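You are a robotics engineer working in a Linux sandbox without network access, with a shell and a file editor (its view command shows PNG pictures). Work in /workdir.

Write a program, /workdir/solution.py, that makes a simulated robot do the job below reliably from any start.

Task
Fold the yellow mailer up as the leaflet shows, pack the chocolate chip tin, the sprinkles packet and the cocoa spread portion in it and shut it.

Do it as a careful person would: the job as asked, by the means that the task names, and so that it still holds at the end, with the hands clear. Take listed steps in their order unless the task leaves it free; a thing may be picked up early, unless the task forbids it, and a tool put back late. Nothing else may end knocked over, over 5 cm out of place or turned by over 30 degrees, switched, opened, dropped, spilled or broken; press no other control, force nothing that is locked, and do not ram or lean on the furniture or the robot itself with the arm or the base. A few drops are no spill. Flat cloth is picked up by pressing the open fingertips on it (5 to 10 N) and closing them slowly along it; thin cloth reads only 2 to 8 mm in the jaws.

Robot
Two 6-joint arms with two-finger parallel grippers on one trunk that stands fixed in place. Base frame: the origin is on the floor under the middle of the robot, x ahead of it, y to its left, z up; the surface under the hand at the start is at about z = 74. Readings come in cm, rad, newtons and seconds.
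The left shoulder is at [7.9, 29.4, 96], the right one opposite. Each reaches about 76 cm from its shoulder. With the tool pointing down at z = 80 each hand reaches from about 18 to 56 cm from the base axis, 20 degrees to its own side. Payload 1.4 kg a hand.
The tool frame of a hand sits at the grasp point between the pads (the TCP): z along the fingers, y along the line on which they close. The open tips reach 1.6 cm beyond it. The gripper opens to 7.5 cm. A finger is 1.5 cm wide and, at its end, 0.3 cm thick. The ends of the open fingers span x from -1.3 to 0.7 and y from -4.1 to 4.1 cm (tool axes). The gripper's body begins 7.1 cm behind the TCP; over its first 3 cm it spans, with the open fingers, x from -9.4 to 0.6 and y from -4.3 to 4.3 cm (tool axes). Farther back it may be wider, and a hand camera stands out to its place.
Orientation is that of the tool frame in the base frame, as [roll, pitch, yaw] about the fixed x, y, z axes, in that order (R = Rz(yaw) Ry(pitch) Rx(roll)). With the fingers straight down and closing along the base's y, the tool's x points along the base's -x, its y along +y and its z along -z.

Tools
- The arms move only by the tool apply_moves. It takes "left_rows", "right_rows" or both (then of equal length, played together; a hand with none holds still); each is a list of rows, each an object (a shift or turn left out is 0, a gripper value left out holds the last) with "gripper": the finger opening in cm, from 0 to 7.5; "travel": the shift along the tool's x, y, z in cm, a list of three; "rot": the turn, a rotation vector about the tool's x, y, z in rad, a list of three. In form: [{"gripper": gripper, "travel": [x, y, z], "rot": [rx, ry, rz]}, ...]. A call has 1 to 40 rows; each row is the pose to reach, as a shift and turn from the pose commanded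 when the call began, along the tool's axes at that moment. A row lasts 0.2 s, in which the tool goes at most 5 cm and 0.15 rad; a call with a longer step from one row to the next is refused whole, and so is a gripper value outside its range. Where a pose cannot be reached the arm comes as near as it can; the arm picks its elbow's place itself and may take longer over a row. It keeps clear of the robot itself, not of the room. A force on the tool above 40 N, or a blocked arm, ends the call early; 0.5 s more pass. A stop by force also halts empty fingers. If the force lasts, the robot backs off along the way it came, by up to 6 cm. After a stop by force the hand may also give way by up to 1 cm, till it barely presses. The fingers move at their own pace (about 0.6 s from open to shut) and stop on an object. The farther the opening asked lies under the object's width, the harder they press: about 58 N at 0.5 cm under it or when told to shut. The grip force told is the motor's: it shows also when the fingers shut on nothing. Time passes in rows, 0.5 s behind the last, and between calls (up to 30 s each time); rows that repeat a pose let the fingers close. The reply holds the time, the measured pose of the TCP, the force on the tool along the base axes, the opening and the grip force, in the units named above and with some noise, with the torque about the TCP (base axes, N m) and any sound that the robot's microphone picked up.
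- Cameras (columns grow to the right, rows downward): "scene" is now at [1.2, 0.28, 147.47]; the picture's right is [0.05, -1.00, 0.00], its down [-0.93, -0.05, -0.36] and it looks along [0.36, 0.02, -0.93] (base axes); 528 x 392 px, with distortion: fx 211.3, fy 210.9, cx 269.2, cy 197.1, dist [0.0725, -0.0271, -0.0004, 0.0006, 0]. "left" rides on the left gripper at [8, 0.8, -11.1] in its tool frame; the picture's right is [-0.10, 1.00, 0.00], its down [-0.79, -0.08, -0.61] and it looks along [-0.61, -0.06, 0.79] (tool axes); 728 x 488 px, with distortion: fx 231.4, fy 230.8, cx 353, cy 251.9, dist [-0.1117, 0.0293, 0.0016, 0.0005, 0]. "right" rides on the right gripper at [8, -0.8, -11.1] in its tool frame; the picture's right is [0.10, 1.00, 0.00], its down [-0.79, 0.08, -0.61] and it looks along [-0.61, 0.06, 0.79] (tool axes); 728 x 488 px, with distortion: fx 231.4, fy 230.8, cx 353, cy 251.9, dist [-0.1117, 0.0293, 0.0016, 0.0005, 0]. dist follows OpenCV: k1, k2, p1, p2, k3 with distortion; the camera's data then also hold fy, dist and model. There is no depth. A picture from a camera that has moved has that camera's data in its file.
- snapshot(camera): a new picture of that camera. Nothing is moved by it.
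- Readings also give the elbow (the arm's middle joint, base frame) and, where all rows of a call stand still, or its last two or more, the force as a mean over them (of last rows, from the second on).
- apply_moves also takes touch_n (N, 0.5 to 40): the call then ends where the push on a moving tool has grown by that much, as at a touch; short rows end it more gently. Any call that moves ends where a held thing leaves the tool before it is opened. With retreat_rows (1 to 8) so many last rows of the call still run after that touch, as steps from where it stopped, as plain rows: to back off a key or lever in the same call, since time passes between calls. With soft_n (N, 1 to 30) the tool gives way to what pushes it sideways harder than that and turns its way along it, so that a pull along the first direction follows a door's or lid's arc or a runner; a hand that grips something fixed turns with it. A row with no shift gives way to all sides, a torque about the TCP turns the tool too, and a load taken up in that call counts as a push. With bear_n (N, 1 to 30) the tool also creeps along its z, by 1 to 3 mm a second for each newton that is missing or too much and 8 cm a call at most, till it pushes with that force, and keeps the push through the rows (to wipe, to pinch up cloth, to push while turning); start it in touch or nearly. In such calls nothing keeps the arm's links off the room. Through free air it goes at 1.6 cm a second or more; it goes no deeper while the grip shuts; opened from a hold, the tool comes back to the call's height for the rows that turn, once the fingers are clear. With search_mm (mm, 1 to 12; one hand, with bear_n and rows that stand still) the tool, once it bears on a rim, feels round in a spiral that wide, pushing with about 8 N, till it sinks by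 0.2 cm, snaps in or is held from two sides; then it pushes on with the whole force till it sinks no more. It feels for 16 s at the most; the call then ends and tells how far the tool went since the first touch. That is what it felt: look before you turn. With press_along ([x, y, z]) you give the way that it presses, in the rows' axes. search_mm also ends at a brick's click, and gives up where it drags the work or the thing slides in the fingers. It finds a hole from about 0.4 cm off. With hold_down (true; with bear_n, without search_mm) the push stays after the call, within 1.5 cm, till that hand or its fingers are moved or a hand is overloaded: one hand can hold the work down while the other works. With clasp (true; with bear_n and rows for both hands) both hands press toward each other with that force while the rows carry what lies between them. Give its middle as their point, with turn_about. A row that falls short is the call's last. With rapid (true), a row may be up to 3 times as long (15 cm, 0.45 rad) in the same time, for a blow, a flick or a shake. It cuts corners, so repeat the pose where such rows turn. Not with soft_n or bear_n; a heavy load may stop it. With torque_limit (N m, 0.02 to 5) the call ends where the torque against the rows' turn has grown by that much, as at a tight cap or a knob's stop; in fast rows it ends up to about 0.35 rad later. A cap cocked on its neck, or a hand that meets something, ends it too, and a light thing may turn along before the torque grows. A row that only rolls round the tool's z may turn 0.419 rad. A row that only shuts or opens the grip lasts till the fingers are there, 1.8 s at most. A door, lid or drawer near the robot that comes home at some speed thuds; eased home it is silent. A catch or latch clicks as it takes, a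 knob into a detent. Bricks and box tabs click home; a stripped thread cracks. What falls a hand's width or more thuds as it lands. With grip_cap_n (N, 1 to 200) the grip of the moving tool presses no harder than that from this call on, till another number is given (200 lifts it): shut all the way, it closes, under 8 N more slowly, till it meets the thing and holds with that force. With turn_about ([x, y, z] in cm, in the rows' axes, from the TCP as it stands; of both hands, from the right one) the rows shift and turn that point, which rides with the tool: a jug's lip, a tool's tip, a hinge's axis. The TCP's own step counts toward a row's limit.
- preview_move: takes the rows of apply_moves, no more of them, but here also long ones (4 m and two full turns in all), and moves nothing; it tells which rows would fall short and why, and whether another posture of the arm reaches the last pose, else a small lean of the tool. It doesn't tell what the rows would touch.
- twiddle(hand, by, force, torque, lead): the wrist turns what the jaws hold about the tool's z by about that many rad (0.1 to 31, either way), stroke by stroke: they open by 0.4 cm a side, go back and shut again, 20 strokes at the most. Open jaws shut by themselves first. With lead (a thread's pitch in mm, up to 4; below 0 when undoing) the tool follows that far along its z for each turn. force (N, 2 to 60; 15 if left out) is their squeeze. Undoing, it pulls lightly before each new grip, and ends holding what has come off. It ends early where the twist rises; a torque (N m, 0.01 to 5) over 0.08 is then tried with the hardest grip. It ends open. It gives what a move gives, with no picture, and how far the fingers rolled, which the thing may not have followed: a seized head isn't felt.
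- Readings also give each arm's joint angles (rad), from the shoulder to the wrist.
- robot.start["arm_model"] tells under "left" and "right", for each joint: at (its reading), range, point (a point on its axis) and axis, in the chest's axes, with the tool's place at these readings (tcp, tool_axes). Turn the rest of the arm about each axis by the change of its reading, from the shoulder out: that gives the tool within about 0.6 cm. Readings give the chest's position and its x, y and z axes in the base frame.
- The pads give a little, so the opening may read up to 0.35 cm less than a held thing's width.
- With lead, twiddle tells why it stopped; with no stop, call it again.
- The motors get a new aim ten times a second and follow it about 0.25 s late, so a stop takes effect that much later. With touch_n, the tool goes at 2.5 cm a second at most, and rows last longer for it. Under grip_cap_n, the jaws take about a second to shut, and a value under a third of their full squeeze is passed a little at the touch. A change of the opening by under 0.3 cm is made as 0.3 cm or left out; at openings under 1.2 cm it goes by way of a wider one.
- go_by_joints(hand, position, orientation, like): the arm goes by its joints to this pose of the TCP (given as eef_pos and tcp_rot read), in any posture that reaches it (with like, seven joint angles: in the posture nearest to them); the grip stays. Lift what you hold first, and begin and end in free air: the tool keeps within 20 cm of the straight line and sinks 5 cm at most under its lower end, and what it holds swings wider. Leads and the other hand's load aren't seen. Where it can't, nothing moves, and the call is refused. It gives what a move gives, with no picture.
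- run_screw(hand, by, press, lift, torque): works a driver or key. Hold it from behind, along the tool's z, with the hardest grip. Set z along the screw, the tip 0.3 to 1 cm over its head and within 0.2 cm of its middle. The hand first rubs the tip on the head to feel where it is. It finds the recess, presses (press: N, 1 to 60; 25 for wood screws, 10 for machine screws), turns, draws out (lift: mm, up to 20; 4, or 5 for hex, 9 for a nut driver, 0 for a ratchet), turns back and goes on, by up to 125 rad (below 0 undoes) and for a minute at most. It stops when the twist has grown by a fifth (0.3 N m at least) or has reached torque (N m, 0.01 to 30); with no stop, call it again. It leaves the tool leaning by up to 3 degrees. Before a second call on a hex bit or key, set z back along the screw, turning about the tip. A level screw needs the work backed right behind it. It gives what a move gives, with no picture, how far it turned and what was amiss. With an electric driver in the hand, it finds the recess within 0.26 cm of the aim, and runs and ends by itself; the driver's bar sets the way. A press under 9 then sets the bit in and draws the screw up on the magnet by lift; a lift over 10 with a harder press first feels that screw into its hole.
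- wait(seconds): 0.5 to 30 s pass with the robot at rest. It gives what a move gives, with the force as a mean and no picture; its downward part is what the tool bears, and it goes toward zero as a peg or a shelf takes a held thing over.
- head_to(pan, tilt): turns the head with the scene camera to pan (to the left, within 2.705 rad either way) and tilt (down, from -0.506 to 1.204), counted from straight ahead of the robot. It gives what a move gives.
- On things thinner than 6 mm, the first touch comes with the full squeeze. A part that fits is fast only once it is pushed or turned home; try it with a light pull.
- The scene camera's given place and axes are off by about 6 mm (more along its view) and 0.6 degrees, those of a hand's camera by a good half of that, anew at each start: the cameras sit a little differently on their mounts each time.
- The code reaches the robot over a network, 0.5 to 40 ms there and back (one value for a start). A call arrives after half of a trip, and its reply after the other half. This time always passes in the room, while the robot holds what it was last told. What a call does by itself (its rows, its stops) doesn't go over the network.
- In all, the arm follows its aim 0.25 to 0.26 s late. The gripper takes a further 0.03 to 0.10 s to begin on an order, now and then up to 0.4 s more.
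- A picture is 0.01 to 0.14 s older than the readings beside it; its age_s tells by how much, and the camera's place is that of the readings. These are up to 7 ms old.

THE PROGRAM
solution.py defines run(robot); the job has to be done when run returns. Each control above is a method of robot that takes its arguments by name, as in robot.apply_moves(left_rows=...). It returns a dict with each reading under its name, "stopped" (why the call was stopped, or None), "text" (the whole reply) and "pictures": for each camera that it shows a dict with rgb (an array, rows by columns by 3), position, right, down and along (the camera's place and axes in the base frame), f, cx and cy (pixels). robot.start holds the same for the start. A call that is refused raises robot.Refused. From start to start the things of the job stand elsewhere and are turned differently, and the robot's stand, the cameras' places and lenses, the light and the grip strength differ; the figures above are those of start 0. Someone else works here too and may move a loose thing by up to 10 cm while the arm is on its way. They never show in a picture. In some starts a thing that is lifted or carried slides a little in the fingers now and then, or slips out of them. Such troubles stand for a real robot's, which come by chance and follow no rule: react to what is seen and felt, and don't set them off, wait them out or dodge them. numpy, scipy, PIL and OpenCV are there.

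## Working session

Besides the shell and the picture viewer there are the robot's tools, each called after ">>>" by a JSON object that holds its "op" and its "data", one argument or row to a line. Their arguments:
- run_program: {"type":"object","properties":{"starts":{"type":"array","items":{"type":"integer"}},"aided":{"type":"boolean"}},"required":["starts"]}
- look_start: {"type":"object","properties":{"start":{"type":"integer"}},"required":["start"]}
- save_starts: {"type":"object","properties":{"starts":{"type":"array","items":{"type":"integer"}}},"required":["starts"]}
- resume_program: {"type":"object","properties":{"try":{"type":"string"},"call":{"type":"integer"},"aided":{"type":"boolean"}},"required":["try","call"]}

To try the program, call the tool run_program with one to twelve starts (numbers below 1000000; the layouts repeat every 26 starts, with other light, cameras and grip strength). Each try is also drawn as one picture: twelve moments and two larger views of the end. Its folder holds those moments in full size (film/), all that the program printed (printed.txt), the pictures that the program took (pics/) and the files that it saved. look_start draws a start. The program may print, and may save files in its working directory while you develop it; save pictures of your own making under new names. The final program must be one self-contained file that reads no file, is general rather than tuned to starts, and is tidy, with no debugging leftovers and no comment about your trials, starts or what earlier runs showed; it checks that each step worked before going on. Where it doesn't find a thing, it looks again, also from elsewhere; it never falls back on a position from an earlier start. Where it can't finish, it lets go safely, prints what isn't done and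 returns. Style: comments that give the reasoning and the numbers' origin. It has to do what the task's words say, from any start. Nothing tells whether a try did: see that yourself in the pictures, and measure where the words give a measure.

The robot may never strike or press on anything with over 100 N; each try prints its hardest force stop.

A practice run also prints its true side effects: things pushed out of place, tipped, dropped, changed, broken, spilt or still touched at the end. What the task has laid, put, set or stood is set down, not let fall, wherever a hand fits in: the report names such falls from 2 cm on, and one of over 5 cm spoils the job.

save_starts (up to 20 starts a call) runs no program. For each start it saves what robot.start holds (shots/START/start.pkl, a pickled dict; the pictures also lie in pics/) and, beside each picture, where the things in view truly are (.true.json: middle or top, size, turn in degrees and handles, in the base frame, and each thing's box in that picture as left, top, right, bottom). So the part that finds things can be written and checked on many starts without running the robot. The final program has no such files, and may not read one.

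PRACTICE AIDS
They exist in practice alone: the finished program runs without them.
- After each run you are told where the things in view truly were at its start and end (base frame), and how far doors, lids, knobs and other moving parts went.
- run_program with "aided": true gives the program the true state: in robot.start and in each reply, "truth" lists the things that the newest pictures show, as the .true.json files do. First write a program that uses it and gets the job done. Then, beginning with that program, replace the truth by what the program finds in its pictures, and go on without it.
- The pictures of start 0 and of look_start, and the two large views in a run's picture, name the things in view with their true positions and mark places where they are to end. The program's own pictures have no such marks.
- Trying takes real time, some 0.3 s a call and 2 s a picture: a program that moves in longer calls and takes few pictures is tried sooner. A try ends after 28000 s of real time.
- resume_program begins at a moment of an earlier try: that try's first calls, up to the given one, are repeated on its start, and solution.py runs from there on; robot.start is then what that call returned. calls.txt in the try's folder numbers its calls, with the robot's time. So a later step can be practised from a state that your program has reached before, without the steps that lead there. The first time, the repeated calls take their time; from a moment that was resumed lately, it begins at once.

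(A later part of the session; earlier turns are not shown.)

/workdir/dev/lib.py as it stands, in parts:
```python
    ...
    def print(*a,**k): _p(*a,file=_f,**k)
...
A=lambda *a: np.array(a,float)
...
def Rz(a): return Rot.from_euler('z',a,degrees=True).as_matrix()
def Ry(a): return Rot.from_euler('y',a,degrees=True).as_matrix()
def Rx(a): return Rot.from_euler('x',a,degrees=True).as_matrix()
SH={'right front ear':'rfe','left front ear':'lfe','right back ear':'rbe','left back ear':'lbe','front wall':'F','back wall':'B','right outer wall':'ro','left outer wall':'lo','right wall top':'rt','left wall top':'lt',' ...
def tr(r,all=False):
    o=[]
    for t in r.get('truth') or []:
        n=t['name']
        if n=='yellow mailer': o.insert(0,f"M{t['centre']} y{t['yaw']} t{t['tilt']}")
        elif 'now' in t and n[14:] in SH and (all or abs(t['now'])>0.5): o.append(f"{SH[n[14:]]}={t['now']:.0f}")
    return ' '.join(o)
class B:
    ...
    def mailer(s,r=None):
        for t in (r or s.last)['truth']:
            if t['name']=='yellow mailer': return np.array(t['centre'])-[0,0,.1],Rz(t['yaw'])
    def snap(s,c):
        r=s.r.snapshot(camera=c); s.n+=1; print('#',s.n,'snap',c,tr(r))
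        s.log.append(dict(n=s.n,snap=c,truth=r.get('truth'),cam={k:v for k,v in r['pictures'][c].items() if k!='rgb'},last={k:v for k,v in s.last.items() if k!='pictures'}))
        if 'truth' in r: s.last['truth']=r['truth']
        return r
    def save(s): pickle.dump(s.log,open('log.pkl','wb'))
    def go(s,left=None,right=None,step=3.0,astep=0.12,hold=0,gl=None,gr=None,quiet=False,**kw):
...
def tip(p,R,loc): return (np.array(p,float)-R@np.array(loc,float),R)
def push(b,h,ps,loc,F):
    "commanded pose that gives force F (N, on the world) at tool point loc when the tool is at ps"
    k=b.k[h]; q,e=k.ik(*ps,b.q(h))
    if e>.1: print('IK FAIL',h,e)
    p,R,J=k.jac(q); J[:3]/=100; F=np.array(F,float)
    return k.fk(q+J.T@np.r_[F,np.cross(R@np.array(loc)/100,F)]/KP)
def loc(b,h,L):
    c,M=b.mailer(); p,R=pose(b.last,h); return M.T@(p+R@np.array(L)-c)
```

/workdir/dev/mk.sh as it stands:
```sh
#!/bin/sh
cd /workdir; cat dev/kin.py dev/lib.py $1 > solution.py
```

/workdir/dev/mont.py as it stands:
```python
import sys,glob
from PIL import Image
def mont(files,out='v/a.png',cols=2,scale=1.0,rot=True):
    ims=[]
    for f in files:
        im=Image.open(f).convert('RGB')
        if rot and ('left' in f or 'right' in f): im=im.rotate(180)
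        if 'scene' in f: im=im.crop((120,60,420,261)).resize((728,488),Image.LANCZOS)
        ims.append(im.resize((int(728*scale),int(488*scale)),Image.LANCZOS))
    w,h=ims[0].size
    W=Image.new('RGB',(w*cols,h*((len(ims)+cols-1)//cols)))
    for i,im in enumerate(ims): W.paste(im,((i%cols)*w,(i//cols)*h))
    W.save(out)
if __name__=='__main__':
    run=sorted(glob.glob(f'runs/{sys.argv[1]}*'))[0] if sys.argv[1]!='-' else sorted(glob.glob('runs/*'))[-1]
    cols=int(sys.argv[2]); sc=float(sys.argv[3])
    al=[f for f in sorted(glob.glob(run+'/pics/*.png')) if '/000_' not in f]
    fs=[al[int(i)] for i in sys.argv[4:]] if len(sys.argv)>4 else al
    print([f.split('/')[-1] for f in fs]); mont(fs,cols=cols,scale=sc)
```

>>> {"op": "run_program", "data": {
  "starts": [4],
  "aided": true
}}

```text
start 4: the program ran to its end; ended at 98 s after 75 calls; force stops 0; side effects: tb box is still touched; picture: runs/008_start4/film.png
truly, at the start (base frame, cm): yellow mailer middle [42.9, 2.3, 74.1], turned -93.0 degrees; chocolate chip tin middle [49.0, -20.5, 75.1], turned -142.0 degrees; yellow mailer inside top [43.3, 2.3, 74.2], turned -93.0 degrees; sprinkles packet middle [42.1, -30.5, 75.0], turned 30.0 degrees; cocoa spread portion middle [40.4, 35.2, 74.9], turned -142.0 degrees; yellow mailer right front ear middle [33.8, -9.0, 74.1], turned to -0.0 degrees (shut 90.0, open 0.0); yellow mailer right wall top middle [42.0, -13.5, 74.1], turned to 0.0 degrees (shut 90.0, open 0.0); yellow mailer right outer wall middle [42.2, -10.2, 74.1], turned to -0.0 degrees (shut 90.0, open 0.0); yellow mailer right inner wall middle [41.8, -16.6, 74.1], turned to 0.0 degrees (shut 90.0, open 0.0); yellow mailer left front ear middle [35.1, 14.6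, 74.1], turned to -0.0 degrees (shut 90.0, open 0.0); yellow mailer front wall middle [34.3, 2.8, 74.1], turned to 0.0 degrees (shut 90.0, open 0.0); yellow mailer left outer wall middle [43.6, 14.9, 74.1], turned to -0.0 degrees (shut 90.0, open 0.0); yellow mailer left wall top middle [43.8, 18.2, 74.1], turned to 0.0 degrees (shut 90.0, open 0.0); yellow mailer left inner wall middle [44.0, 21.3, 74.1], turned to 0.0 degrees (shut 90.0, open 0.0); yellow mailer right back ear middle [50.7, -9.9, 74.1], turned to 0.0 degrees (shut 90.0, open 0.0); yellow mailer back wall middle [51.5, 1.9, 74.1], turned to -0.0 degrees (shut 90.0, open 0.0)
truly, at the end (base frame, cm): yellow mailer middle [42.9, 2.2, 74.1], turned -93.0 degrees; chocolate chip tin middle [49.0, -20.5, 75.1], turned -142.0 degrees; yellow mailer inside top [43.3, 2.1, 74.2], turned -93.0 degrees; cocoa spread portion middle [40.4, 35.2, 74.9], turned -142.0 degrees; yellow mailer left inner wall middle [44.0, 21.1, 74.1], turned to 0.0 degrees (shut 90.0, open 0.0); yellow mailer front wall middle [34.3, 2.7, 74.1], turned to 0.0 degrees (shut 90.0, open 0.0); yellow mailer right outer wall middle [42.1, -10.4, 74.1], turned to 0.0 degrees (shut 90.0, open 0.0); yellow mailer left wall top middle [43.8, 18.0, 74.1], turned to -0.0 degrees (shut 90.0, open 0.0); yellow mailer right front ear middle [33.8, -9.1, 74.1], turned to 0.0 degrees (shut 90.0, open 0.0); yellow mailer back wall middle [51.5, 1.7, 74.1], turned to -0.0 degrees (shut 90.0, open 0.0); yellow mailer right wall top middle [42.0, -13.6, 74.1], turned to 0.0 degrees (shut 90.0, open 0.0); yellow mailer left outer wall middle [43.6, 14.7, 74.1], turned to 0.0 degrees (shut 90.0, open 0.0); yellow mailer right back ear middle [50.6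, -10.1, 74.1], turned to 0.0 degrees (shut 90.0, open 0.0); yellow mailer right inner wall middle [41.8, -16.8, 74.1], turned to 0.0 degrees (shut 90.0, open 0.0); yellow mailer left front ear middle [35.2, 14.4, 74.1], turned to 0.0 degrees (shut 90.0, open 0.0); yellow mailer left back ear middle [52.0, 13.5, 74.1], turned to 0.0 degrees (shut 90.0, open 0.0)
truly, parts that move: yellow mailer right front ear turns from 90 (shut) to 0 (open) degrees: -0 at the start, -0 to -0 on the way, 0 at the end; yellow mailer right wall top turns from 90 (shut) to 0 (open) degrees: 0 at the start, 0 to 0 on the way, 0 at the end; yellow mailer right outer wall turns from 90 (shut) to 0 (open) degrees: -0 at the start, -0 to -0 on the way, 0 at the end; yellow mailer right inner wall turns from 90 (shut) to 0 (open) degrees: 0 at the start, 0 to 0 on the way, 0 at the end; yellow mailer left front ear turns from 90 (shut) to 0 (open) degrees: -0 at the start, -0 to -0 on the way, 0 at the end; yellow mailer front wall turns from 90 (shut) to 0 (open) degrees: 0 at the start, 0 to 0 on the way, 0 at the end; yellow mailer left outer wall turns from 90 (shut) to 0 (open) degrees: -0 at the start, -0 to 2 on the way, 0 at the end; yellow mailer left wall top turns from 90 (shut) to 0 (open) degrees: 0 at the start, 0 to 6 on the way, -0 at the end
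```

```bash
cd /workdir; grep -v snap $(ls -d runs/* | tail -1)/out.txt
```

```text
# 5 r t 9.2 cmd [38.02 -3.78 70.28] err [2.55 2.13 5.42] [ 4.4 -5.2 -0.4] F [0.6, -1.0, 18.5] w 0.0
      M[42.9, 2.3, 74.1] y-93.0 t0
o30 [-23.46  -0.21  -0.07]
    [-21.5   -0.09   0.12] [-1.3, 6.2, 3.6] M[42.9, 2.3, 74.1] y-93.0 t0
    [-21.48  -0.01   0.22] [2.9, 6.2, 1.0] M[42.9, 2.3, 74.1] y-93.0 t0
    [-18.86  -0.5    1.04] [0.3, 0.1, -0.5] M[42.9, 2.3, 74.1] y-93.0 t0
    [-18.65  -0.57   1.28] [0.5, 0.7, -0.7] M[42.9, 2.3, 74.1] y-93.0 t0
    [-18.66  -0.68   1.81] [-0.3, 0.2, -0.7] M[42.9, 2.3, 74.1] y-93.0 t0
  after M[42.9, 2.3, 74.1] y-93.0 t0
o55 [-23.35   0.32  -0.12]
    [-21.76   0.11   0.02] [3.1, 7.6, 2.7] M[42.9, 2.3, 74.1] y-93.0 t0
    [-21.73   0.12   0.09] [0.4, 6.2, 0.5] M[42.9, 2.3, 74.1] y-93.0 t0
    [-21.72   0.13   0.18] [1.9, 7.2, -1.5] M[42.9, 2.3, 74.1] y-93.0 t0
    [-21.71   0.13   0.79] [1.6, 6.6, -1.6] M[42.9, 2.3, 74.1] y-93.0 t0 li=3 lt=3
    [-21.58   0.11   1.46] [1.7, 6.6, -0.1] M[42.9, 2.3, 74.1] y-93.0 t0 li=6 lt=6
  after M[42.9, 2.3, 74.1] y-93.0 t0
o65 [-23.18  -0.2   -0.2 ]
    [-21.81   0.01  -0.05] [2.9, 8.8, 2.8] M[42.9, 2.3, 74.1] y-93.0 t0
    [-21.77  -0.    -0.  ] [-1.3, 6.7, -0.5] M[42.9, 2.3, 74.1] y-93.0 t0
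    [-21.73  -0.01   0.49] [-0.1, 6.4, -0.3] M[42.9, 2.3, 74.1] y-93.0 t0 li=2 lt=2
    [-21.7    0.01   0.86] [3.2, 7.3, -0.8] M[42.9, 2.3, 74.1] y-93.0 t0 li=4 lt=4
    [-19.63  -0.29   2.41] [3.6, 3.2, -1.7] M[42.9, 2.3, 74.1] y-93.0 t0 li=1 lt=1
  after M[42.9, 2.3, 74.1] y-93.0 t0 li=1 lt=1
o10 [-22.99   0.1   -0.08]
    [-21.28  -0.    -0.03] [-0.9, 7.2, 0.6] M[42.9, 2.3, 74.1] y-93.0 t0 li=1
    [-21.33   0.02   0.01] [1.0, 6.4, 0.1] M[42.9, 2.3, 74.1] y-93.0 t0 li=1
    [-21.37  -0.02   0.13] [2.6, 5.7, -0.3] M[42.9, 2.3, 74.1] y-93.0 t0 li=1
    [-21.37  -0.05   0.38] [-3.3, 4.9, -0.6] M[42.9, 2.3, 74.1] y-93.0 t0 li=1 lo=2
    [-21.33  -0.03   1.02] [0.6, 4.6, 0.7] M[42.9, 2.3, 74.1] y-93.0 t0 li=3 lt=3 lo=2
  after M[42.9, 2.3, 74.1] y-93.0 t0 li=1 lt=1
c0 [-22.81  -0.05  -0.15]
    [-21.46  -0.12  -0.06] [0.1, 7.0, 1.0] M[42.9, 2.3, 74.1] y-93.0 t0 li=1 lt=1
    [-21.44  -0.14   0.2 ] [-2.2, 6.5, -0.3] M[42.9, 2.3, 74.1] y-93.0 t0 li=2 lt=2
    [-21.48  -0.13   0.28] [0.8, 5.6, -0.4] M[42.9, 2.3, 74.1] y-93.0 t0 li=2 lt=2
    [-21.45  -0.12   0.56] [1.0, 5.5, -1.7] M[42.9, 2.3, 74.1] y-93.0 t0 li=3 lt=3
    [-21.35  -0.14   1.1 ] [-0.2, 5.6, -0.4] M[42.9, 2.3, 74.1] y-93.0 t0 li=6 lt=6
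  after M[42.9, 2.3, 74.1] y-93.0 t0 li=1 lt=1
c45 [-23.26  -0.18  -0.13]
    [-21.75  -0.14   0.  ] [0.1, 7.0, 3.2] M[42.9, 2.2, 74.1] y-93.0 t0 li=1 lt=1
    [-21.75  -0.23   0.09] [0.0, 6.8, 0.8] M[42.9, 2.2, 74.1] y-93.0 t0 li=1 lt=1
    [-19.78  -0.44   1.29] [0.3, 0.5, -0.5] M[42.9, 2.2, 74.1] y-93.0 t0
    [-19.4   -0.54   1.92] [1.7, 0.3, -1.8] M[42.9, 2.2, 74.1] y-93.0 t0
    [-19.41  -0.55   2.36] [1.7, 0.2, 0.2] M[42.9, 2.2, 74.1] y-93.0 t0
  after M[42.9, 2.2, 74.1] y-93.0 t0
cx30 [-23.31  -0.25   0.29]
    [-21.28  -0.22   0.38] [0.6, 7.3, 5.9] M[42.9, 2.2, 74.1] y-93.0 t0
    [-21.27  -0.2    0.43] [1.1, 6.2, 3.4] M[42.9, 2.2, 74.1] y-93.0 t0
    [-20.16  -0.06   0.84] [3.1, 0.1, -1.2] M[42.9, 2.2, 74.1] y-93.0 t0
    [-18.85   0.04   1.46] [1.5, -0.3, 0.0] M[42.9, 2.2, 74.1] y-93.0 t0
    [-18.81  -0.09   1.9 ] [1.6, 0.3, -1.1] M[42.9, 2.2, 74.1] y-93.0 t0
  after M[42.9, 2.2, 74.1] y-93.0 t0
```

```bash
cd /workdir
cat > dev/e6.py <<'EOF'
def ang(b,n):
    for t in b.last['truth']:
        if SH.get(t['name'][14:])==n: return t['now']
def run(robot):
    b=B(robot)
    b.go((A(35,35,100.),D),(A(35,-35,100.),D),quiet=True); b.snap('scene')
    c,M=b.mailer(); W=lambda u,v,z: c+M@A(u,v,z)
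    Rr=Rz(45)@Ry(-10)@D; T=(0,0,1.6)
    b.go(right=[tip(W(6,3,3),Rr,T)],gr=0,quiet=True)
    b.go(right=tip(W(6,3,0),Rr,T),step=1,quiet=True)
    b.go(right=push(b,'right',tip(W(6,3,.2),Rr,T),T,(0,0,-20)),hold=2,step=1)
    R=Rz(-3)@Ry(-15)@Rz(-90)@D; L=(-.3,0,1.6); c,M=b.mailer()
    b.go(tip(W(-5,-12.7,3),R,L),quiet=True,gl=0)
    P=lambda v,z,fv,fz: push(b,'left',tip(W(-5,v,z),R,L),L,M@A(0,fv,fz))
    def rep(): print('   ',loc(b,'left',L),b.last['left_wrist_force'],tr(b.last))
    b.go(P(-12.7,0,0,-4),step=1,quiet=True); rep()
    b.go(P(-11.7,0,8,-3),step=.3,quiet=True); rep()
    for a in (0,5,10,20,30,40):
        a=np.radians(a); b.go(P(-5.6-6.1*np.cos(a),6.1*np.sin(a),7,2),step=.3,quiet=True); rep()
    b.snap('left'); b.snap('scene')
    b.go(P(-8,2,0,0),step=.5,quiet=True); rep()
    for a in (60,75,90,105,120,135,150):
        R=Rz(-3)@Ry(-35)@Rz(-90)@D
        a=np.radians(a); z=4.5*np.sin(a)
        b.go([P(-8.5,2,0,0),P(-5.9-2/np.tan(min(a,1.57)),2.5,0,0)]+([P(-5.9,4.5,0,0),P(-5.7-4.5*np.cos(a),z+.2,0,0)] if a>1.6 else []),step=.7,quiet=True,hold=2); rep()
        b.go(([P(-5.9,5,0,0)] if a>1.6 else [])+[P(-9,2.5,0,0),P(-12,1.5,0,0)],step=1,quiet=True); rep()
        b.last=robot.wait(seconds=3); print('    3s',tr(b.last))
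    b.last=robot.wait(seconds=20); print('    20s',tr(b.last))
    b.snap('left'); b.snap('scene')
    b.save()
EOF
dev/mk.sh dev/e6.py
```

```text
(no output)
```

>>> {"op": "run_program", "data": {
  "starts": [4],
  "aided": true
}}

```text
start 4: the program ran to its end; ended at 117 s after 41 calls; force stops 0; side effects: tb box is still touched; picture: runs/009_start4/film.png
truly, at the start (base frame, cm): yellow mailer middle [42.9, 2.3, 74.1], turned -93.0 degrees; chocolate chip tin middle [49.0, -20.5, 75.1], turned -142.0 degrees; yellow mailer inside top [43.3, 2.3, 74.2], turned -93.0 degrees; sprinkles packet middle [42.1, -30.5, 75.0], turned 30.0 degrees; cocoa spread portion middle [40.4, 35.2, 74.9], turned -142.0 degrees; yellow mailer right front ear middle [33.8, -9.0, 74.1], turned to -0.0 degrees (shut 90.0, open 0.0); yellow mailer right wall top middle [42.0, -13.5, 74.1], turned to 0.0 degrees (shut 90.0, open 0.0); yellow mailer right outer wall middle [42.2, -10.2, 74.1], turned to -0.0 degrees (shut 90.0, open 0.0); yellow mailer right inner wall middle [41.8, -16.6, 74.1], turned to 0.0 degrees (shut 90.0, open 0.0); yellow mailer left front ear middle [35.1, 14.6, 74.1], turned to -0.0 degrees (shut 90.0, open 0.0); yellow mailer front wall middle [34.3, 2.8, 74.1], turned to 0.0 degrees (shut 90.0, open 0.0); yellow mailer left outer wall middle [43.6, 14.9, 74.1], turned to -0.0 degrees (shut 90.0, open 0.0); yellow mailer left wall top middle [43.8, 18.2, 74.1], turned to 0.0 degrees (shut 90.0, open 0.0); yellow mailer left inner wall middle [44.0, 21.3, 74.1], turned to 0.0 degrees (shut 90.0, open 0.0); yellow mailer right back ear middle [50.7, -9.9, 74.1], turned to 0.0 degrees (shut 90.0, open 0.0); yellow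 mailer back wall middle [51.5, 1.9, 74.1], turned to -0.0 degrees (shut 90.0, open 0.0)
truly, at the end (base frame, cm): yellow mailer middle [44.0, 2.7, 74.1], turned -100.0 degrees; chocolate chip tin middle [49.0, -20.5, 75.1], turned -142.0 degrees; yellow mailer inside top [44.4, 2.6, 74.2], turned -100.0 degrees; cocoa spread portion middle [40.4, 35.2, 74.9], turned -142.0 degrees; yellow mailer right outer wall middle [41.9, -9.7, 74.1], turned to 0.0 degrees (shut 90.0, open 0.0); yellow mailer front wall middle [35.6, 4.2, 74.1], turned to -0.0 degrees (shut 90.0, open 0.0); yellow mailer right back ear middle [50.3, -10.4, 74.1], turned to 0.0 degrees (shut 90.0, open 0.0); yellow mailer back wall middle [52.5, 1.2, 74.1], turned to 0.0 degrees (shut 90.0, open 0.0); yellow mailer left front ear middle [37.7, 15.8, 74.1], turned to 0.0 degrees (shut 90.0, open 0.0); yellow mailer right wall top middle [41.3, -12.9, 74.1], turned to -0.0 degrees (shut 90.0, open 0.0); yellow mailer right front ear middle [33.7, -7.5, 74.1], turned to 0.0 degrees (shut 90.0, open 0.0); yellow mailer right inner wall middle [40.8, -16.0, 74.1], turned to -0.0 degrees (shut 90.0, open 0.0); yellow mailer right lid wing middle [59.1, -11.1, 74.1], turned to 0.0 degrees (shut 90.0, open 0.0); yellow mailer lid middle [60.9, -0.2, 74.1], turned to -0.0 degrees (shut 90.0, open 0.0); yellow mailer left outer wall middle [46.2, 15.1, 74.1], turned to 0.0 degrees (shut 90.0, open 0.0); yellow mailer left wall top middle [46.7, 18.3, 74.1], turned to -0.0 degrees (shut 90.0, open 0.0)
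truly, parts that move: yellow mailer right front ear turns from 90 (shut) to 0 (open) degrees: -0 at the start, -0 to -0 on the way, 0 at the end; yellow mailer right wall top turns from 90 (shut) to 0 (open) degrees: 0 at the start, 0 to 0 on the way, -0 at the end; yellow mailer right outer wall turns from 90 (shut) to 0 (open) degrees: -0 at the start, -0 to -0 on the way, 0 at the end; yellow mailer right inner wall turns from 90 (shut) to 0 (open) degrees: 0 at the start, 0 to 0 on the way, -0 at the end; yellow mailer left front ear turns from 90 (shut) to 0 (open) degrees: -0 at the start, -0 to -0 on the way, 0 at the end; yellow mailer front wall turns from 90 (shut) to 0 (open) degrees: 0 at the start, 0 to 0 on the way, -0 at the end; yellow mailer left outer wall turns from 90 (shut) to 0 (open) degrees: -0 at the start, -0 to -0 on the way, 0 at the end; yellow mailer left wall top turns from 90 (shut) to 0 (open) degrees: 0 at the start, 0 to 0 on the way, -0 at the end
```

```bash
cd /workdir; grep -v snap $(ls -d runs/* | tail -1)/out.txt; python3 dev/mont.py - 2 .7 1 2 3 4
```

```text
# 5 r t 9.6 cmd [41.34 -6.66 69.76] err [4.06 2.42 5.9 ] [ 5.2 -8.5 -0.5] F [0.8, -0.6, 17.9] w 0.0
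      M[42.9, 2.3, 74.1] y-93.0 t0
    [ -5.18 -13.2    0.19] [-1.3, 0.8, 7.9] M[42.9, 2.3, 74.1] y-93.0 t0
    [ -2.85 -11.68   0.54] [-6.8, 2.7, 5.5] M[44.0, 2.7, 74.1] y-100.0 t0
    [-2.   -8.97  1.75] [-0.8, 0.6, -0.6] M[44.0, 2.7, 74.1] y-100.0 t0
    [-1.92 -8.79  2.35] [0.3, 0.1, -1.9] M[44.0, 2.7, 74.1] y-100.0 t0
    [-1.98 -8.77  2.8 ] [-0.6, 0.0, -1.0] M[44.0, 2.7, 74.1] y-100.0 t0
    [-2.04 -8.62  3.81] [-0.8, -0.1, -0.9] M[44.0, 2.7, 74.1] y-100.0 t0
    [-2.19 -8.2   4.75] [-1.4, 0.2, -1.5] M[44.0, 2.7, 74.1] y-100.0 t0
    [-2.31 -7.46  5.76] [-0.9, 0.1, -0.6] M[44.0, 2.7, 74.1] y-100.0 t0
    [-3.33 -9.53  2.23] [-1.4, 1.2, 0.3] M[44.0, 2.7, 74.1] y-100.0 t0
    [-3.68 -9.23  2.  ] [-1.6, 0.2, -1.2] M[44.0, 2.7, 74.1] y-100.0 t0
    [ -2.98 -13.51   1.16] [1.6, -1.4, -1.3] M[44.0, 2.7, 74.1] y-100.0 t0
    3s M[44.0, 2.7, 74.1] y-100.0 t0
    [-3.56 -8.03  2.71] [-1.7, 1.6, 0.7] M[44.0, 2.7, 74.1] y-100.0 t0
    [ -3.02 -13.57   1.24] [0.9, -1.2, -0.6] M[44.0, 2.7, 74.1] y-100.0 t0
    3s M[44.0, 2.7, 74.1] y-100.0 t0
    [-3.59 -7.57  2.73] [-1.1, 0.8, 0.7] M[44.0, 2.7, 74.1] y-100.0 t0
    [ -2.98 -13.47   1.19] [1.2, 0.6, -0.5] M[44.0, 2.7, 74.1] y-100.0 t0
    3s M[44.0, 2.7, 74.1] y-100.0 t0
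    [-3.84 -6.44  4.46] [-1.2, 0.3, -0.5] M[44.0, 2.7, 74.1] y-100.0 t0
    [ -2.71 -13.37   1.63] [0.4, 0.1, 0.5] M[44.0, 2.7, 74.1] y-100.0 t0
    3s M[44.0, 2.7, 74.1] y-100.0 t0
    [-3.94 -5.17  4.43] [-0.8, 1.6, 0.2] M[44.0, 2.7, 74.1] y-100.0 t0
    [ -2.82 -13.43   1.74] [1.0, 1.3, 0.4] M[44.0, 2.7, 74.1] y-100.0 t0
    3s M[44.0, 2.7, 74.1] y-100.0 t0
    [-4.09 -4.54  3.56] [-2.6, 0.3, 0.6] M[44.0, 2.7, 74.1] y-100.0 t0
    [ -2.72 -13.41   1.68] [1.2, -0.3, 1.7] M[44.0, 2.7, 74.1] y-100.0 t0
    3s M[44.0, 2.7, 74.1] y-100.0 t0
    [-4.16 -3.76  2.66] [-1.5, 1.1, 1.4] M[44.0, 2.7, 74.1] y-100.0 t0
    [ -2.73 -13.41   1.79] [1.2, 0.3, 1.3] M[44.0, 2.7, 74.1] y-100.0 t0
    3s M[44.0, 2.7, 74.1] y-100.0 t0
    20s M[44.0, 2.7, 74.1] y-100.0 t0
['018_left.png', '019_scene.png', '054_left.png', '055_scene.png']
```

View /workdir/v/a.png

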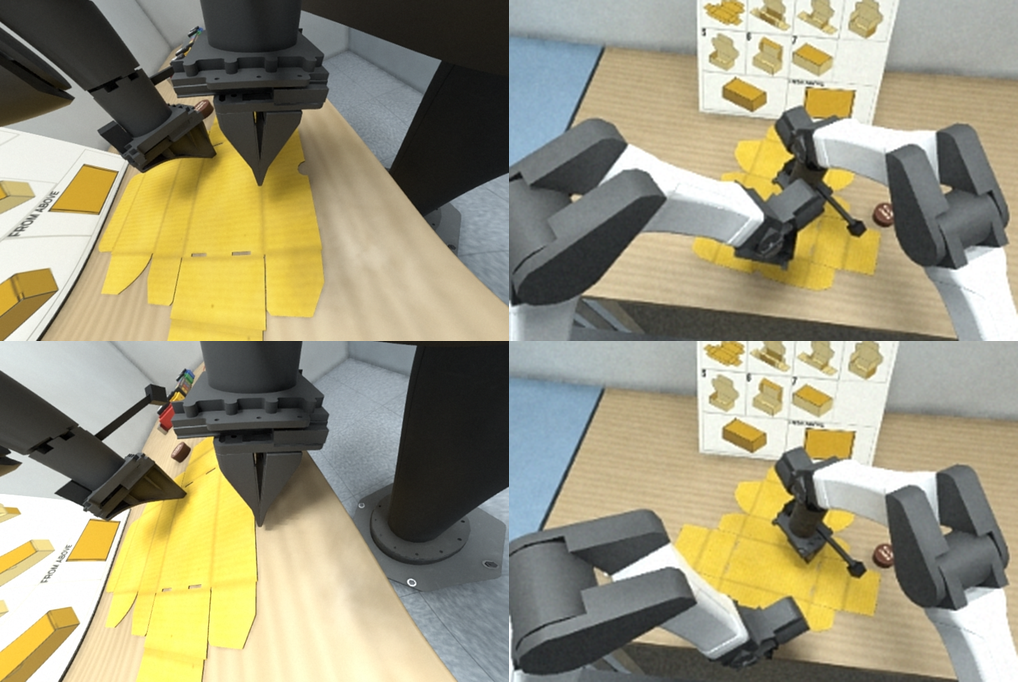

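```bash
cd /workdir; python3 - <<'EOF'
s=open('dev/e6.py').read()
s=s.replace("Rr=Rz(45)@Ry(-10)@D; T=(0,0,1.6)","Rr=Rz(40)@Ry(-25)@Rz(-43)@D; Rr=Rz(-3)@Rx(15)@Ry(-10)@D; Rr=Rz(35)@Ry(-15)@D; T=(0,0,1.6)")
s=s.replace("W(6,3,3),Rr,T)],gr=0","W(0,9,3),Rr,T)],gr=7.5").replace("W(6,3,0)","W(0,9,0)").replace("W(6,3,.2)","W(0,9,.2)")
s=s.replace("W(-5,","W(-2.5,").replace("R=Rz(-3)@Ry(-15)@Rz(-90)@D","R=Rz(-3)@Ry(-12)@Rz(-90)@D")
s=s.replace("for a in (60,75,90,105,120,135,150):","for a in (60,75,90,105,120,135,150) if ang(b,'F')>10 else ():")
open('dev/e6.py','w').write(s)
EOF
dev/mk.sh dev/e6.py
```

```text
(no output)
```

>>> {"op": "run_program", "data": {
  "starts": [4],
  "aided": true
}}

```text
start 4: the program ran to its end; ended at 41 s after 20 calls; force stops 0; side effects: tb box back is still touched; picture: runs/010_start4/film.png
truly, at the start (base frame, cm): yellow mailer middle [42.9, 2.3, 74.1], turned -93.0 degrees; chocolate chip tin middle [49.0, -20.5, 75.1], turned -142.0 degrees; yellow mailer inside top [43.3, 2.3, 74.2], turned -93.0 degrees; sprinkles packet middle [42.1, -30.5, 75.0], turned 30.0 degrees; cocoa spread portion middle [40.4, 35.2, 74.9], turned -142.0 degrees; yellow mailer right front ear middle [33.8, -9.0, 74.1], turned to -0.0 degrees (shut 90.0, open 0.0); yellow mailer right wall top middle [42.0, -13.5, 74.1], turned to 0.0 degrees (shut 90.0, open 0.0); yellow mailer right outer wall middle [42.2, -10.2, 74.1], turned to -0.0 degrees (shut 90.0, open 0.0); yellow mailer right inner wall middle [41.8, -16.6, 74.1], turned to 0.0 degrees (shut 90.0, open 0.0); yellow mailer left front ear middle [35.1, 14.6, 74.1], turned to -0.0 degrees (shut 90.0, open 0.0); yellow mailer front wall middle [34.3, 2.8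, 74.1], turned to 0.0 degrees (shut 90.0, open 0.0); yellow mailer left outer wall middle [43.6, 14.9, 74.1], turned to -0.0 degrees (shut 90.0, open 0.0); yellow mailer left wall top middle [43.8, 18.2, 74.1], turned to 0.0 degrees (shut 90.0, open 0.0); yellow mailer left inner wall middle [44.0, 21.3, 74.1], turned to 0.0 degrees (shut 90.0, open 0.0); yellow mailer right back ear middle [50.7, -9.9, 74.1], turned to 0.0 degrees (shut 90.0, open 0.0); yellow mailer back wall middle [51.5, 1.9, 74.1], turned to -0.0 degrees (shut 90.0, open 0.0)
truly, at the end (base frame, cm): yellow mailer middle [42.9, 2.4, 74.1], turned -93.0 degrees; yellow mailer inside top [43.3, 2.4, 74.2], turned -93.0 degrees; sprinkles packet middle [42.1, -30.5, 75.0], turned 30.0 degrees; cocoa spread portion middle [40.4, 35.2, 74.9], turned -142.0 degrees; yellow mailer back wall middle [51.5, 1.9, 74.1], turned to -0.0 degrees (shut 90.0, open 0.0); yellow mailer lid middle [60.0, 1.4, 74.1], turned to 0.0 degrees (shut 90.0, open 0.0); yellow mailer left front ear middle [35.2, 14.6, 74.1], turned to -0.0 degrees (shut 90.0, open 0.0); yellow mailer front wall middle [34.4, 2.9, 74.1], turned to -0.0 degrees (shut 90.0, open 0.0); yellow mailer right back ear middle [50.7, -9.9, 74.1], turned to 0.0 degrees (shut 90.0, open 0.0); yellow mailer left back ear middle [52.0, 13.7, 74.1], turned to 0.0 degrees (shut 90.0, open 0.0); yellow mailer right lid wing middle [59.5, -9.6, 74.1], turned to 0.0 degrees (shut 90.0, open 0.0); yellow mailer right outer wall middle [42.2, -10.2, 74.1], turned to 0.0 degrees (shut 90.0, open 0.0); yellow mailer left lid wing middle [60.8, 12.4, 74.1], turned to 0.0 degrees (shut 90.0, open 0.0); yellow mailer left outer wall middle [43.6, 15.0, 74.1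], turned to 0.0 degrees (shut 90.0, open 0.0); yellow mailer left wall top middle [43.8, 18.2, 74.1], turned to -0.0 degrees (shut 90.0, open 0.0); yellow mailer tuck flap middle [68.1, 0.9, 74.1], turned to -0.0 degrees (shut 90.0, open 0.0)
truly, parts that move: yellow mailer right front ear turns from 90 (shut) to 0 (open) degrees: -0 at the start, -0 to -0 on the way, -0 at the end; yellow mailer right wall top turns from 90 (shut) to 0 (open) degrees: 0 at the start, 0 to 0 on the way, -0 at the end; yellow mailer right outer wall turns from 90 (shut) to 0 (open) degrees: -0 at the start, -0 to -0 on the way, 0 at the end; yellow mailer right inner wall turns from 90 (shut) to 0 (open) degrees: 0 at the start, 0 to 0 on the way, 0 at the end; yellow mailer left front ear turns from 90 (shut) to 0 (open) degrees: -0 at the start, -0 to -0 on the way, -0 at the end; yellow mailer front wall turns from 90 (shut) to 0 (open) degrees: 0 at the start, 0 to 0 on the way, -0 at the end; yellow mailer left outer wall turns from 90 (shut) to 0 (open) degrees: -0 at the start, -0 to -0 on the way, 0 at the end; yellow mailer left wall top turns from 90 (shut) to 0 (open) degrees: 0 at the start, 0 to 0 on the way, -0 at the end
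```

```bash
cd /workdir; grep -v snap $(ls -d runs/* | tail -1)/out.txt; python3 dev/mont.py - 2 .7 1 3
```

```text
   STOP None ["right hand out of reach, approached as far as the arm can: row 16 (row 16: the arm can't take that pose from this posture; short by 0.5 cm and 0.0 rad)"]
# 5 r t 10.6 cmd [46.43 -1.96 67.35] err [4.8  3.28 8.21] [  7.7 -10.9   0.1] F [-1.1, -1.5, 21.8] w 7.48
      M[42.9, 2.4, 74.1] y-93.0 t0
   STOP None ['left hand out of reach, approached as far as the arm can: row 13 (row 13: the arm would meet the other arm; short by 2.2 cm and 0.105 rad)']
   STOP None ['left hand out of reach, approached as far as the arm can: row 1 (row 1: the arm would meet the other arm; short by 0.9 cm and 0.035 rad)']
    [ -6.37 -12.27   5.99] [-0.2, 1.6, 0.9] M[42.9, 2.4, 74.1] y-93.0 t0
   STOP None ['left hand out of reach, approached as far as the arm can: row 2 (row 2: the arm would meet the other arm; short by 0.5 cm and 0.017 rad)']
    [ -6.18 -12.14   5.98] [-0.9, 0.2, -0.1] M[42.9, 2.4, 74.1] y-93.0 t0
   STOP None ['left hand out of reach, approached as far as the arm can: row 1 (row 1: the arm would meet the other arm; short by 0.3 cm and 0.017 rad)']
    [ -6.17 -12.15   5.98] [-0.2, 0.1, 0.6] M[42.9, 2.4, 74.1] y-93.0 t0
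   STOP None ['left hand out of reach, approached as far as the arm can: row 1 (row 1: the arm would meet the other arm; short by 0.3 cm and 0.017 rad)']
    [ -6.17 -12.15   5.98] [-0.2, -0.4, 0.3] M[42.9, 2.4, 74.1] y-93.0 t0
   STOP None ['left hand out of reach, approached as far as the arm can: row 1 (row 1: the arm would meet the other arm; short by 0.3 cm and 0.017 rad)']
    [ -6.17 -12.15   5.98] [0.7, -0.2, 1.2] M[42.9, 2.4, 74.1] y-93.0 t0
   STOP None ['left hand out of reach, approached as far as the arm can: row 1 (row 1: the arm would meet the other arm; short by 0.3 cm and 0.017 rad)']
    [ -6.17 -12.15   5.98] [0.4, 0.4, -0.1] M[42.9, 2.4, 74.1] y-93.0 t0
   STOP None ['left hand out of reach, approached as far as the arm can: row 2 (row 2: the arm would meet the other arm; short by 0.6 cm and 0.017 rad)']
    [ -6.17 -12.15   5.98] [0.1, 0.8, 1.1] M[42.9, 2.4, 74.1] y-93.0 t0
   STOP None ['left hand out of reach, approached as far as the arm can: row 1 (row 1: the arm would meet the other arm; short by 0.3 cm and 0.017 rad)']
    [ -6.17 -12.15   5.98] [-0.1, 0.6, 0.0] M[42.9, 2.4, 74.1] y-93.0 t0
   STOP None ['left hand out of reach, approached as far as the arm can: row 1 (row 1: the arm would meet the other arm; short by 0.5 cm and 0.017 rad)']
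    [ -6.17 -12.15   5.98] [-0.4, 0.4, 0.2] M[42.9, 2.4, 74.1] y-93.0 t0
    20s M[42.9, 2.4, 74.1] y-93.0 t0
['018_left.png', '023_left.png']
```

View /workdir/v/a.png

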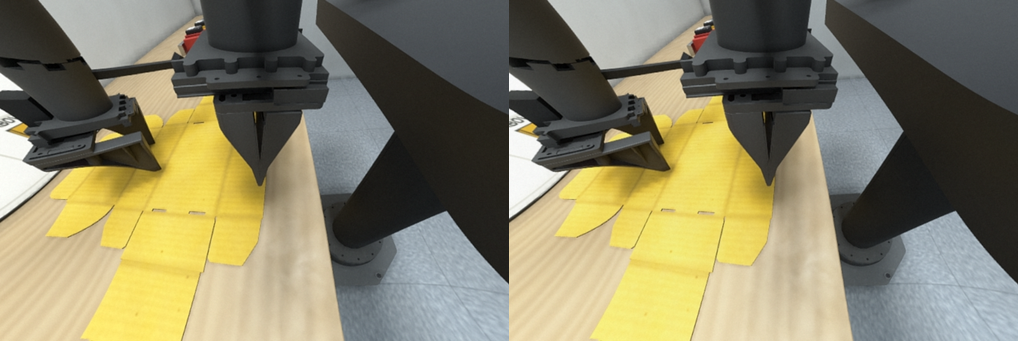

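```bash
cd /workdir; cat > dev/e7.py <<'EOF'
def ang(b,n):
    for t in b.last['truth']:
        if SH.get(t['name'][14:])==n: return t['now']
def run(robot):
    b=B(robot)
    b.go((A(35,35,100.),D),(A(35,-35,100.),D),quiet=True); b.snap('scene')
    c,M=b.mailer(); W=lambda u,v,z: c+M@A(u,v,z)
    Rr=Rz(40)@Ry(-5)@D; T=(0,0,1.6)
    b.go(right=[tip(W(8,-1,3),Rr,T)],gr=0,quiet=True)
    b.go(right=tip(W(8,-1,0),Rr,T),step=1,quiet=True)
    b.go(right=push(b,'right',tip(W(8,-1,.2),Rr,T),T,(0,0,-20)),hold=2,step=1)
    R=Rz(-3)@Rx(-12)@D; L=(-.3,0,1.6); c,M=b.mailer()
    b.go(tip(W(-23,-.5,3),R,L),quiet=True,gl=0)
    P=lambda u,z,fu,fz: push(b,'left',tip(W(u,-.5,z),R,L),L,M@A(fu,0,fz))
    def rep(): print('   ',loc(b,'left',L),b.last['left_wrist_force'],tr(b.last))
    b.go(P(-23,0,0,-4),step=1,quiet=True); rep()
    b.go(P(-22,0,8,-3),step=.3,quiet=True); rep()
    for a in (0,4,8,12,20,30,40,50):
        a=np.radians(a); b.go(P(-15.8-6.1*np.cos(a),6.1*np.sin(a),7,2),step=.3,quiet=True); rep()
    b.snap('left')
    b.go(P(-24,3,0,0),step=.5,quiet=True); rep()
    b.last=robot.wait(seconds=3); print('    3s',tr(b.last))
    R=Rz(-3)@Rx(-45)@D
    b.go(P(-24,.5,0,0),step=1,quiet=True); rep()
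    if ang(b,'li')>2:
      for path in ([(-20,.5),(-17,2)],[(-20,.5),(-17,2),(-15,3)],[(-20,.5),(-17,2),(-13,3)],[(-20,.5),(-17,2),(-11,3)],[(-20,.5),(-17,2),(-9,3.5)],[(-20,.5),(-12,2),(-7.5,4)],[(-20,.5),(-12,2),(-9,4.5),(-6,3)]):
        ps=[P(u,z+.5,0,0) for u,z in path]
        b.go(ps,step=.8,quiet=True,hold=2); rep()
        b.go(ps[::-1]+[P(-24,1,0,0)],step=1.5,quiet=True); rep()
        b.last=robot.wait(seconds=3); print('    3s',tr(b.last))
    b.last=robot.wait(seconds=20); print('    20s',tr(b.last))
    b.snap('left'); b.snap('scene')
    b.save()
EOF
dev/mk.sh dev/e7.py
```

```text
(no output)
```

>>> {"op": "run_program", "data": {
  "starts": [4],
  "aided": true
}}

```text
start 4: the program ran to its end; ended at 55 s after 23 calls; force stops 0; side effects: tb box is still touched; picture: runs/011_start4/film.png
truly, at the start (base frame, cm): yellow mailer middle [42.9, 2.3, 74.1], turned -93.0 degrees; chocolate chip tin middle [49.0, -20.5, 75.1], turned -142.0 degrees; yellow mailer inside top [43.3, 2.3, 74.2], turned -93.0 degrees; sprinkles packet middle [42.1, -30.5, 75.0], turned 30.0 degrees; cocoa spread portion middle [40.4, 35.2, 74.9], turned -142.0 degrees; yellow mailer right front ear middle [33.8, -9.0, 74.1], turned to -0.0 degrees (shut 90.0, open 0.0); yellow mailer right wall top middle [42.0, -13.5, 74.1], turned to 0.0 degrees (shut 90.0, open 0.0); yellow mailer right outer wall middle [42.2, -10.2, 74.1], turned to -0.0 degrees (shut 90.0, open 0.0); yellow mailer right inner wall middle [41.8, -16.6, 74.1], turned to 0.0 degrees (shut 90.0, open 0.0); yellow mailer left front ear middle [35.1, 14.6, 74.1], turned to -0.0 degrees (shut 90.0, open 0.0); yellow mailer front wall middle [34.3, 2.8, 74.1], turned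 to 0.0 degrees (shut 90.0, open 0.0); yellow mailer left outer wall middle [43.6, 14.9, 74.1], turned to -0.0 degrees (shut 90.0, open 0.0); yellow mailer left wall top middle [43.8, 18.2, 74.1], turned to 0.0 degrees (shut 90.0, open 0.0); yellow mailer left inner wall middle [44.0, 21.3, 74.1], turned to 0.0 degrees (shut 90.0, open 0.0); yellow mailer right back ear middle [50.7, -9.9, 74.1], turned to 0.0 degrees (shut 90.0, open 0.0); yellow mailer back wall middle [51.5, 1.9, 74.1], turned to -0.0 degrees (shut 90.0, open 0.0)
truly, at the end (base frame, cm): yellow mailer middle [42.9, 2.3, 74.1], turned -93.0 degrees; chocolate chip tin middle [49.0, -20.5, 75.1], turned -142.0 degrees; yellow mailer inside top [43.3, 2.3, 74.2], turned -93.0 degrees; sprinkles packet middle [42.1, -30.5, 75.0], turned 30.0 degrees; cocoa spread portion middle [40.4, 35.2, 74.9], turned -142.0 degrees; yellow mailer right outer wall middle [42.2, -10.2, 74.1], turned to 0.0 degrees (shut 90.0, open 0.0); yellow mailer left inner wall middle [44.0, 21.3, 74.1], turned to -0.0 degrees (shut 90.0, open 0.0); yellow mailer right wall top middle [42.0, -13.5, 74.1], turned to -0.0 degrees (shut 90.0, open 0.0); yellow mailer right front ear middle [33.8, -9.0, 74.1], turned to 0.0 degrees (shut 90.0, open 0.0); yellow mailer left wall top middle [43.8, 18.1, 74.1], turned to -0.0 degrees (shut 90.0, open 0.0); yellow mailer right back ear middle [50.7, -9.9, 74.1], turned to 0.0 degrees (shut 90.0, open 0.0); yellow mailer right inner wall middle [41.8, -16.6, 74.1], turned to -0.0 degrees (shut 90.0, open 0.0); yellow mailer front wall middle [34.3, 2.8, 74.1], turned to 0.0 degrees (shut 90.0, open 0.0); yellow mailer left outer wall middle [43.6, 14.9, 74.1], turned to 0.0 degrees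 (shut 90.0, open 0.0); yellow mailer back wall middle [51.5, 1.9, 74.1], turned to 0.0 degrees (shut 90.0, open 0.0); yellow mailer left front ear middle [35.1, 14.6, 74.1], turned to -0.0 degrees (shut 90.0, open 0.0)
truly, parts that move: yellow mailer right front ear turns from 90 (shut) to 0 (open) degrees: -0 at the start, -0 to -0 on the way, 0 at the end; yellow mailer right wall top turns from 90 (shut) to 0 (open) degrees: 0 at the start, 0 to 0 on the way, -0 at the end; yellow mailer right outer wall turns from 90 (shut) to 0 (open) degrees: -0 at the start, -0 to -0 on the way, 0 at the end; yellow mailer right inner wall turns from 90 (shut) to 0 (open) degrees: 0 at the start, 0 to 0 on the way, -0 at the end; yellow mailer left front ear turns from 90 (shut) to 0 (open) degrees: -0 at the start, -0 to -0 on the way, -0 at the end; yellow mailer front wall turns from 90 (shut) to 0 (open) degrees: 0 at the start, 0 to 0 on the way, 0 at the end; yellow mailer left outer wall turns from 90 (shut) to 0 (open) degrees: -0 at the start, -0 to -0 on the way, 0 at the end; yellow mailer left wall top turns from 90 (shut) to 0 (open) degrees: 0 at the start, 0 to 0 on the way, -0 at the end
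```

```bash
cd /workdir; grep -v snap $(ls -d runs/* | tail -1)/out.txt | cut -c1-150; python3 dev/mont.py - 2 .7 1 2
```

```text
# 5 r t 8.8 cmd [38.7  -7.48 70.72] err [2.64 1.83 4.92] [ 3.6 -5.4 -0.3] F [-0.2, 0.3, 20.6] w 0.0
      M[42.9, 2.3, 74.1] y-93.0 t0
    [-23.47  -0.45  -0.08] [0.4, 1.1, 6.2] M[42.9, 2.3, 74.1] y-93.0 t0
    [-21.57  -0.46  -0.  ] [0.3, 8.4, 3.1] M[42.9, 2.3, 74.1] y-93.0 t0
    [-21.59  -0.69   0.14] [-1.4, 7.0, -0.4] M[42.9, 2.3, 74.1] y-93.0 t0
    [-18.58  -0.94   0.85] [1.3, 0.6, -1.5] M[42.9, 2.3, 74.1] y-93.0 t0
    [-18.56  -0.96   1.22] [0.7, 0.7, 0.0] M[42.9, 2.3, 74.1] y-93.0 t0
    [-18.51  -0.97   1.58] [-0.4, 0.4, -1.6] M[42.9, 2.3, 74.1] y-93.0 t0
    [-18.3   -1.08   2.38] [-1.3, 0.9, -0.5] M[42.9, 2.3, 74.1] y-93.0 t0
    [-17.81  -1.02   3.36] [0.8, 0.7, 0.0] M[42.9, 2.3, 74.1] y-93.0 t0
    [-17.22  -0.93   4.26] [-0.3, 0.2, -2.2] M[42.9, 2.3, 74.1] y-93.0 t0
    [-16.46  -0.89   5.03] [-0.4, 0.4, -1.3] M[42.9, 2.3, 74.1] y-93.0 t0
    [-23.57  -0.3    3.5 ] [-2.4, -0.2, 1.1] M[42.9, 2.3, 74.1] y-93.0 t0
    3s M[42.9, 2.3, 74.1] y-93.0 t0
    [-23.97  -0.43   0.64] [-3.4, -1.6, 1.4] M[42.9, 2.3, 74.1] y-93.0 t0
    20s M[42.9, 2.3, 74.1] y-93.0 t0
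['020_left.png', '028_left.png']
```

View /workdir/v/a.png

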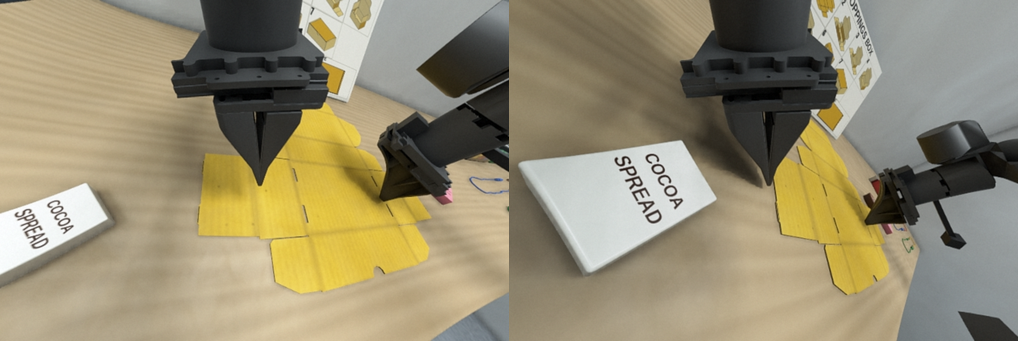

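```bash
cd /workdir; python3 - <<'EOF'
s=open('dev/e7.py').read()
s=s.replace("R=Rz(-3)@Rx(-12)@D; L=(-.3,0,1.6)","R=Rz(-3)@Rx(-4)@D; L=(-.3,3.75,1.6)").replace("quiet=True,gl=0)","quiet=True,gl=7.5)")
s=s.replace("for a in (0,4,8,12,20,30,40,50):\n","for a in (0,4,8,12,20,30,40,50):\n        R=Rz(-3)@Rx(-max(4,a*.4))@D\n")
s=s.replace("    R=Rz(-3)@Rx(-45)@D\n","    R=Rz(-3)@Rx(-45)@D; L=(-.3,0,1.6); b.go(P(-25,3,0,0),gl=0,quiet=True)\n")
open('dev/e7.py','w').write(s)
EOF
dev/mk.sh dev/e7.py
```

```text
(no output)
```

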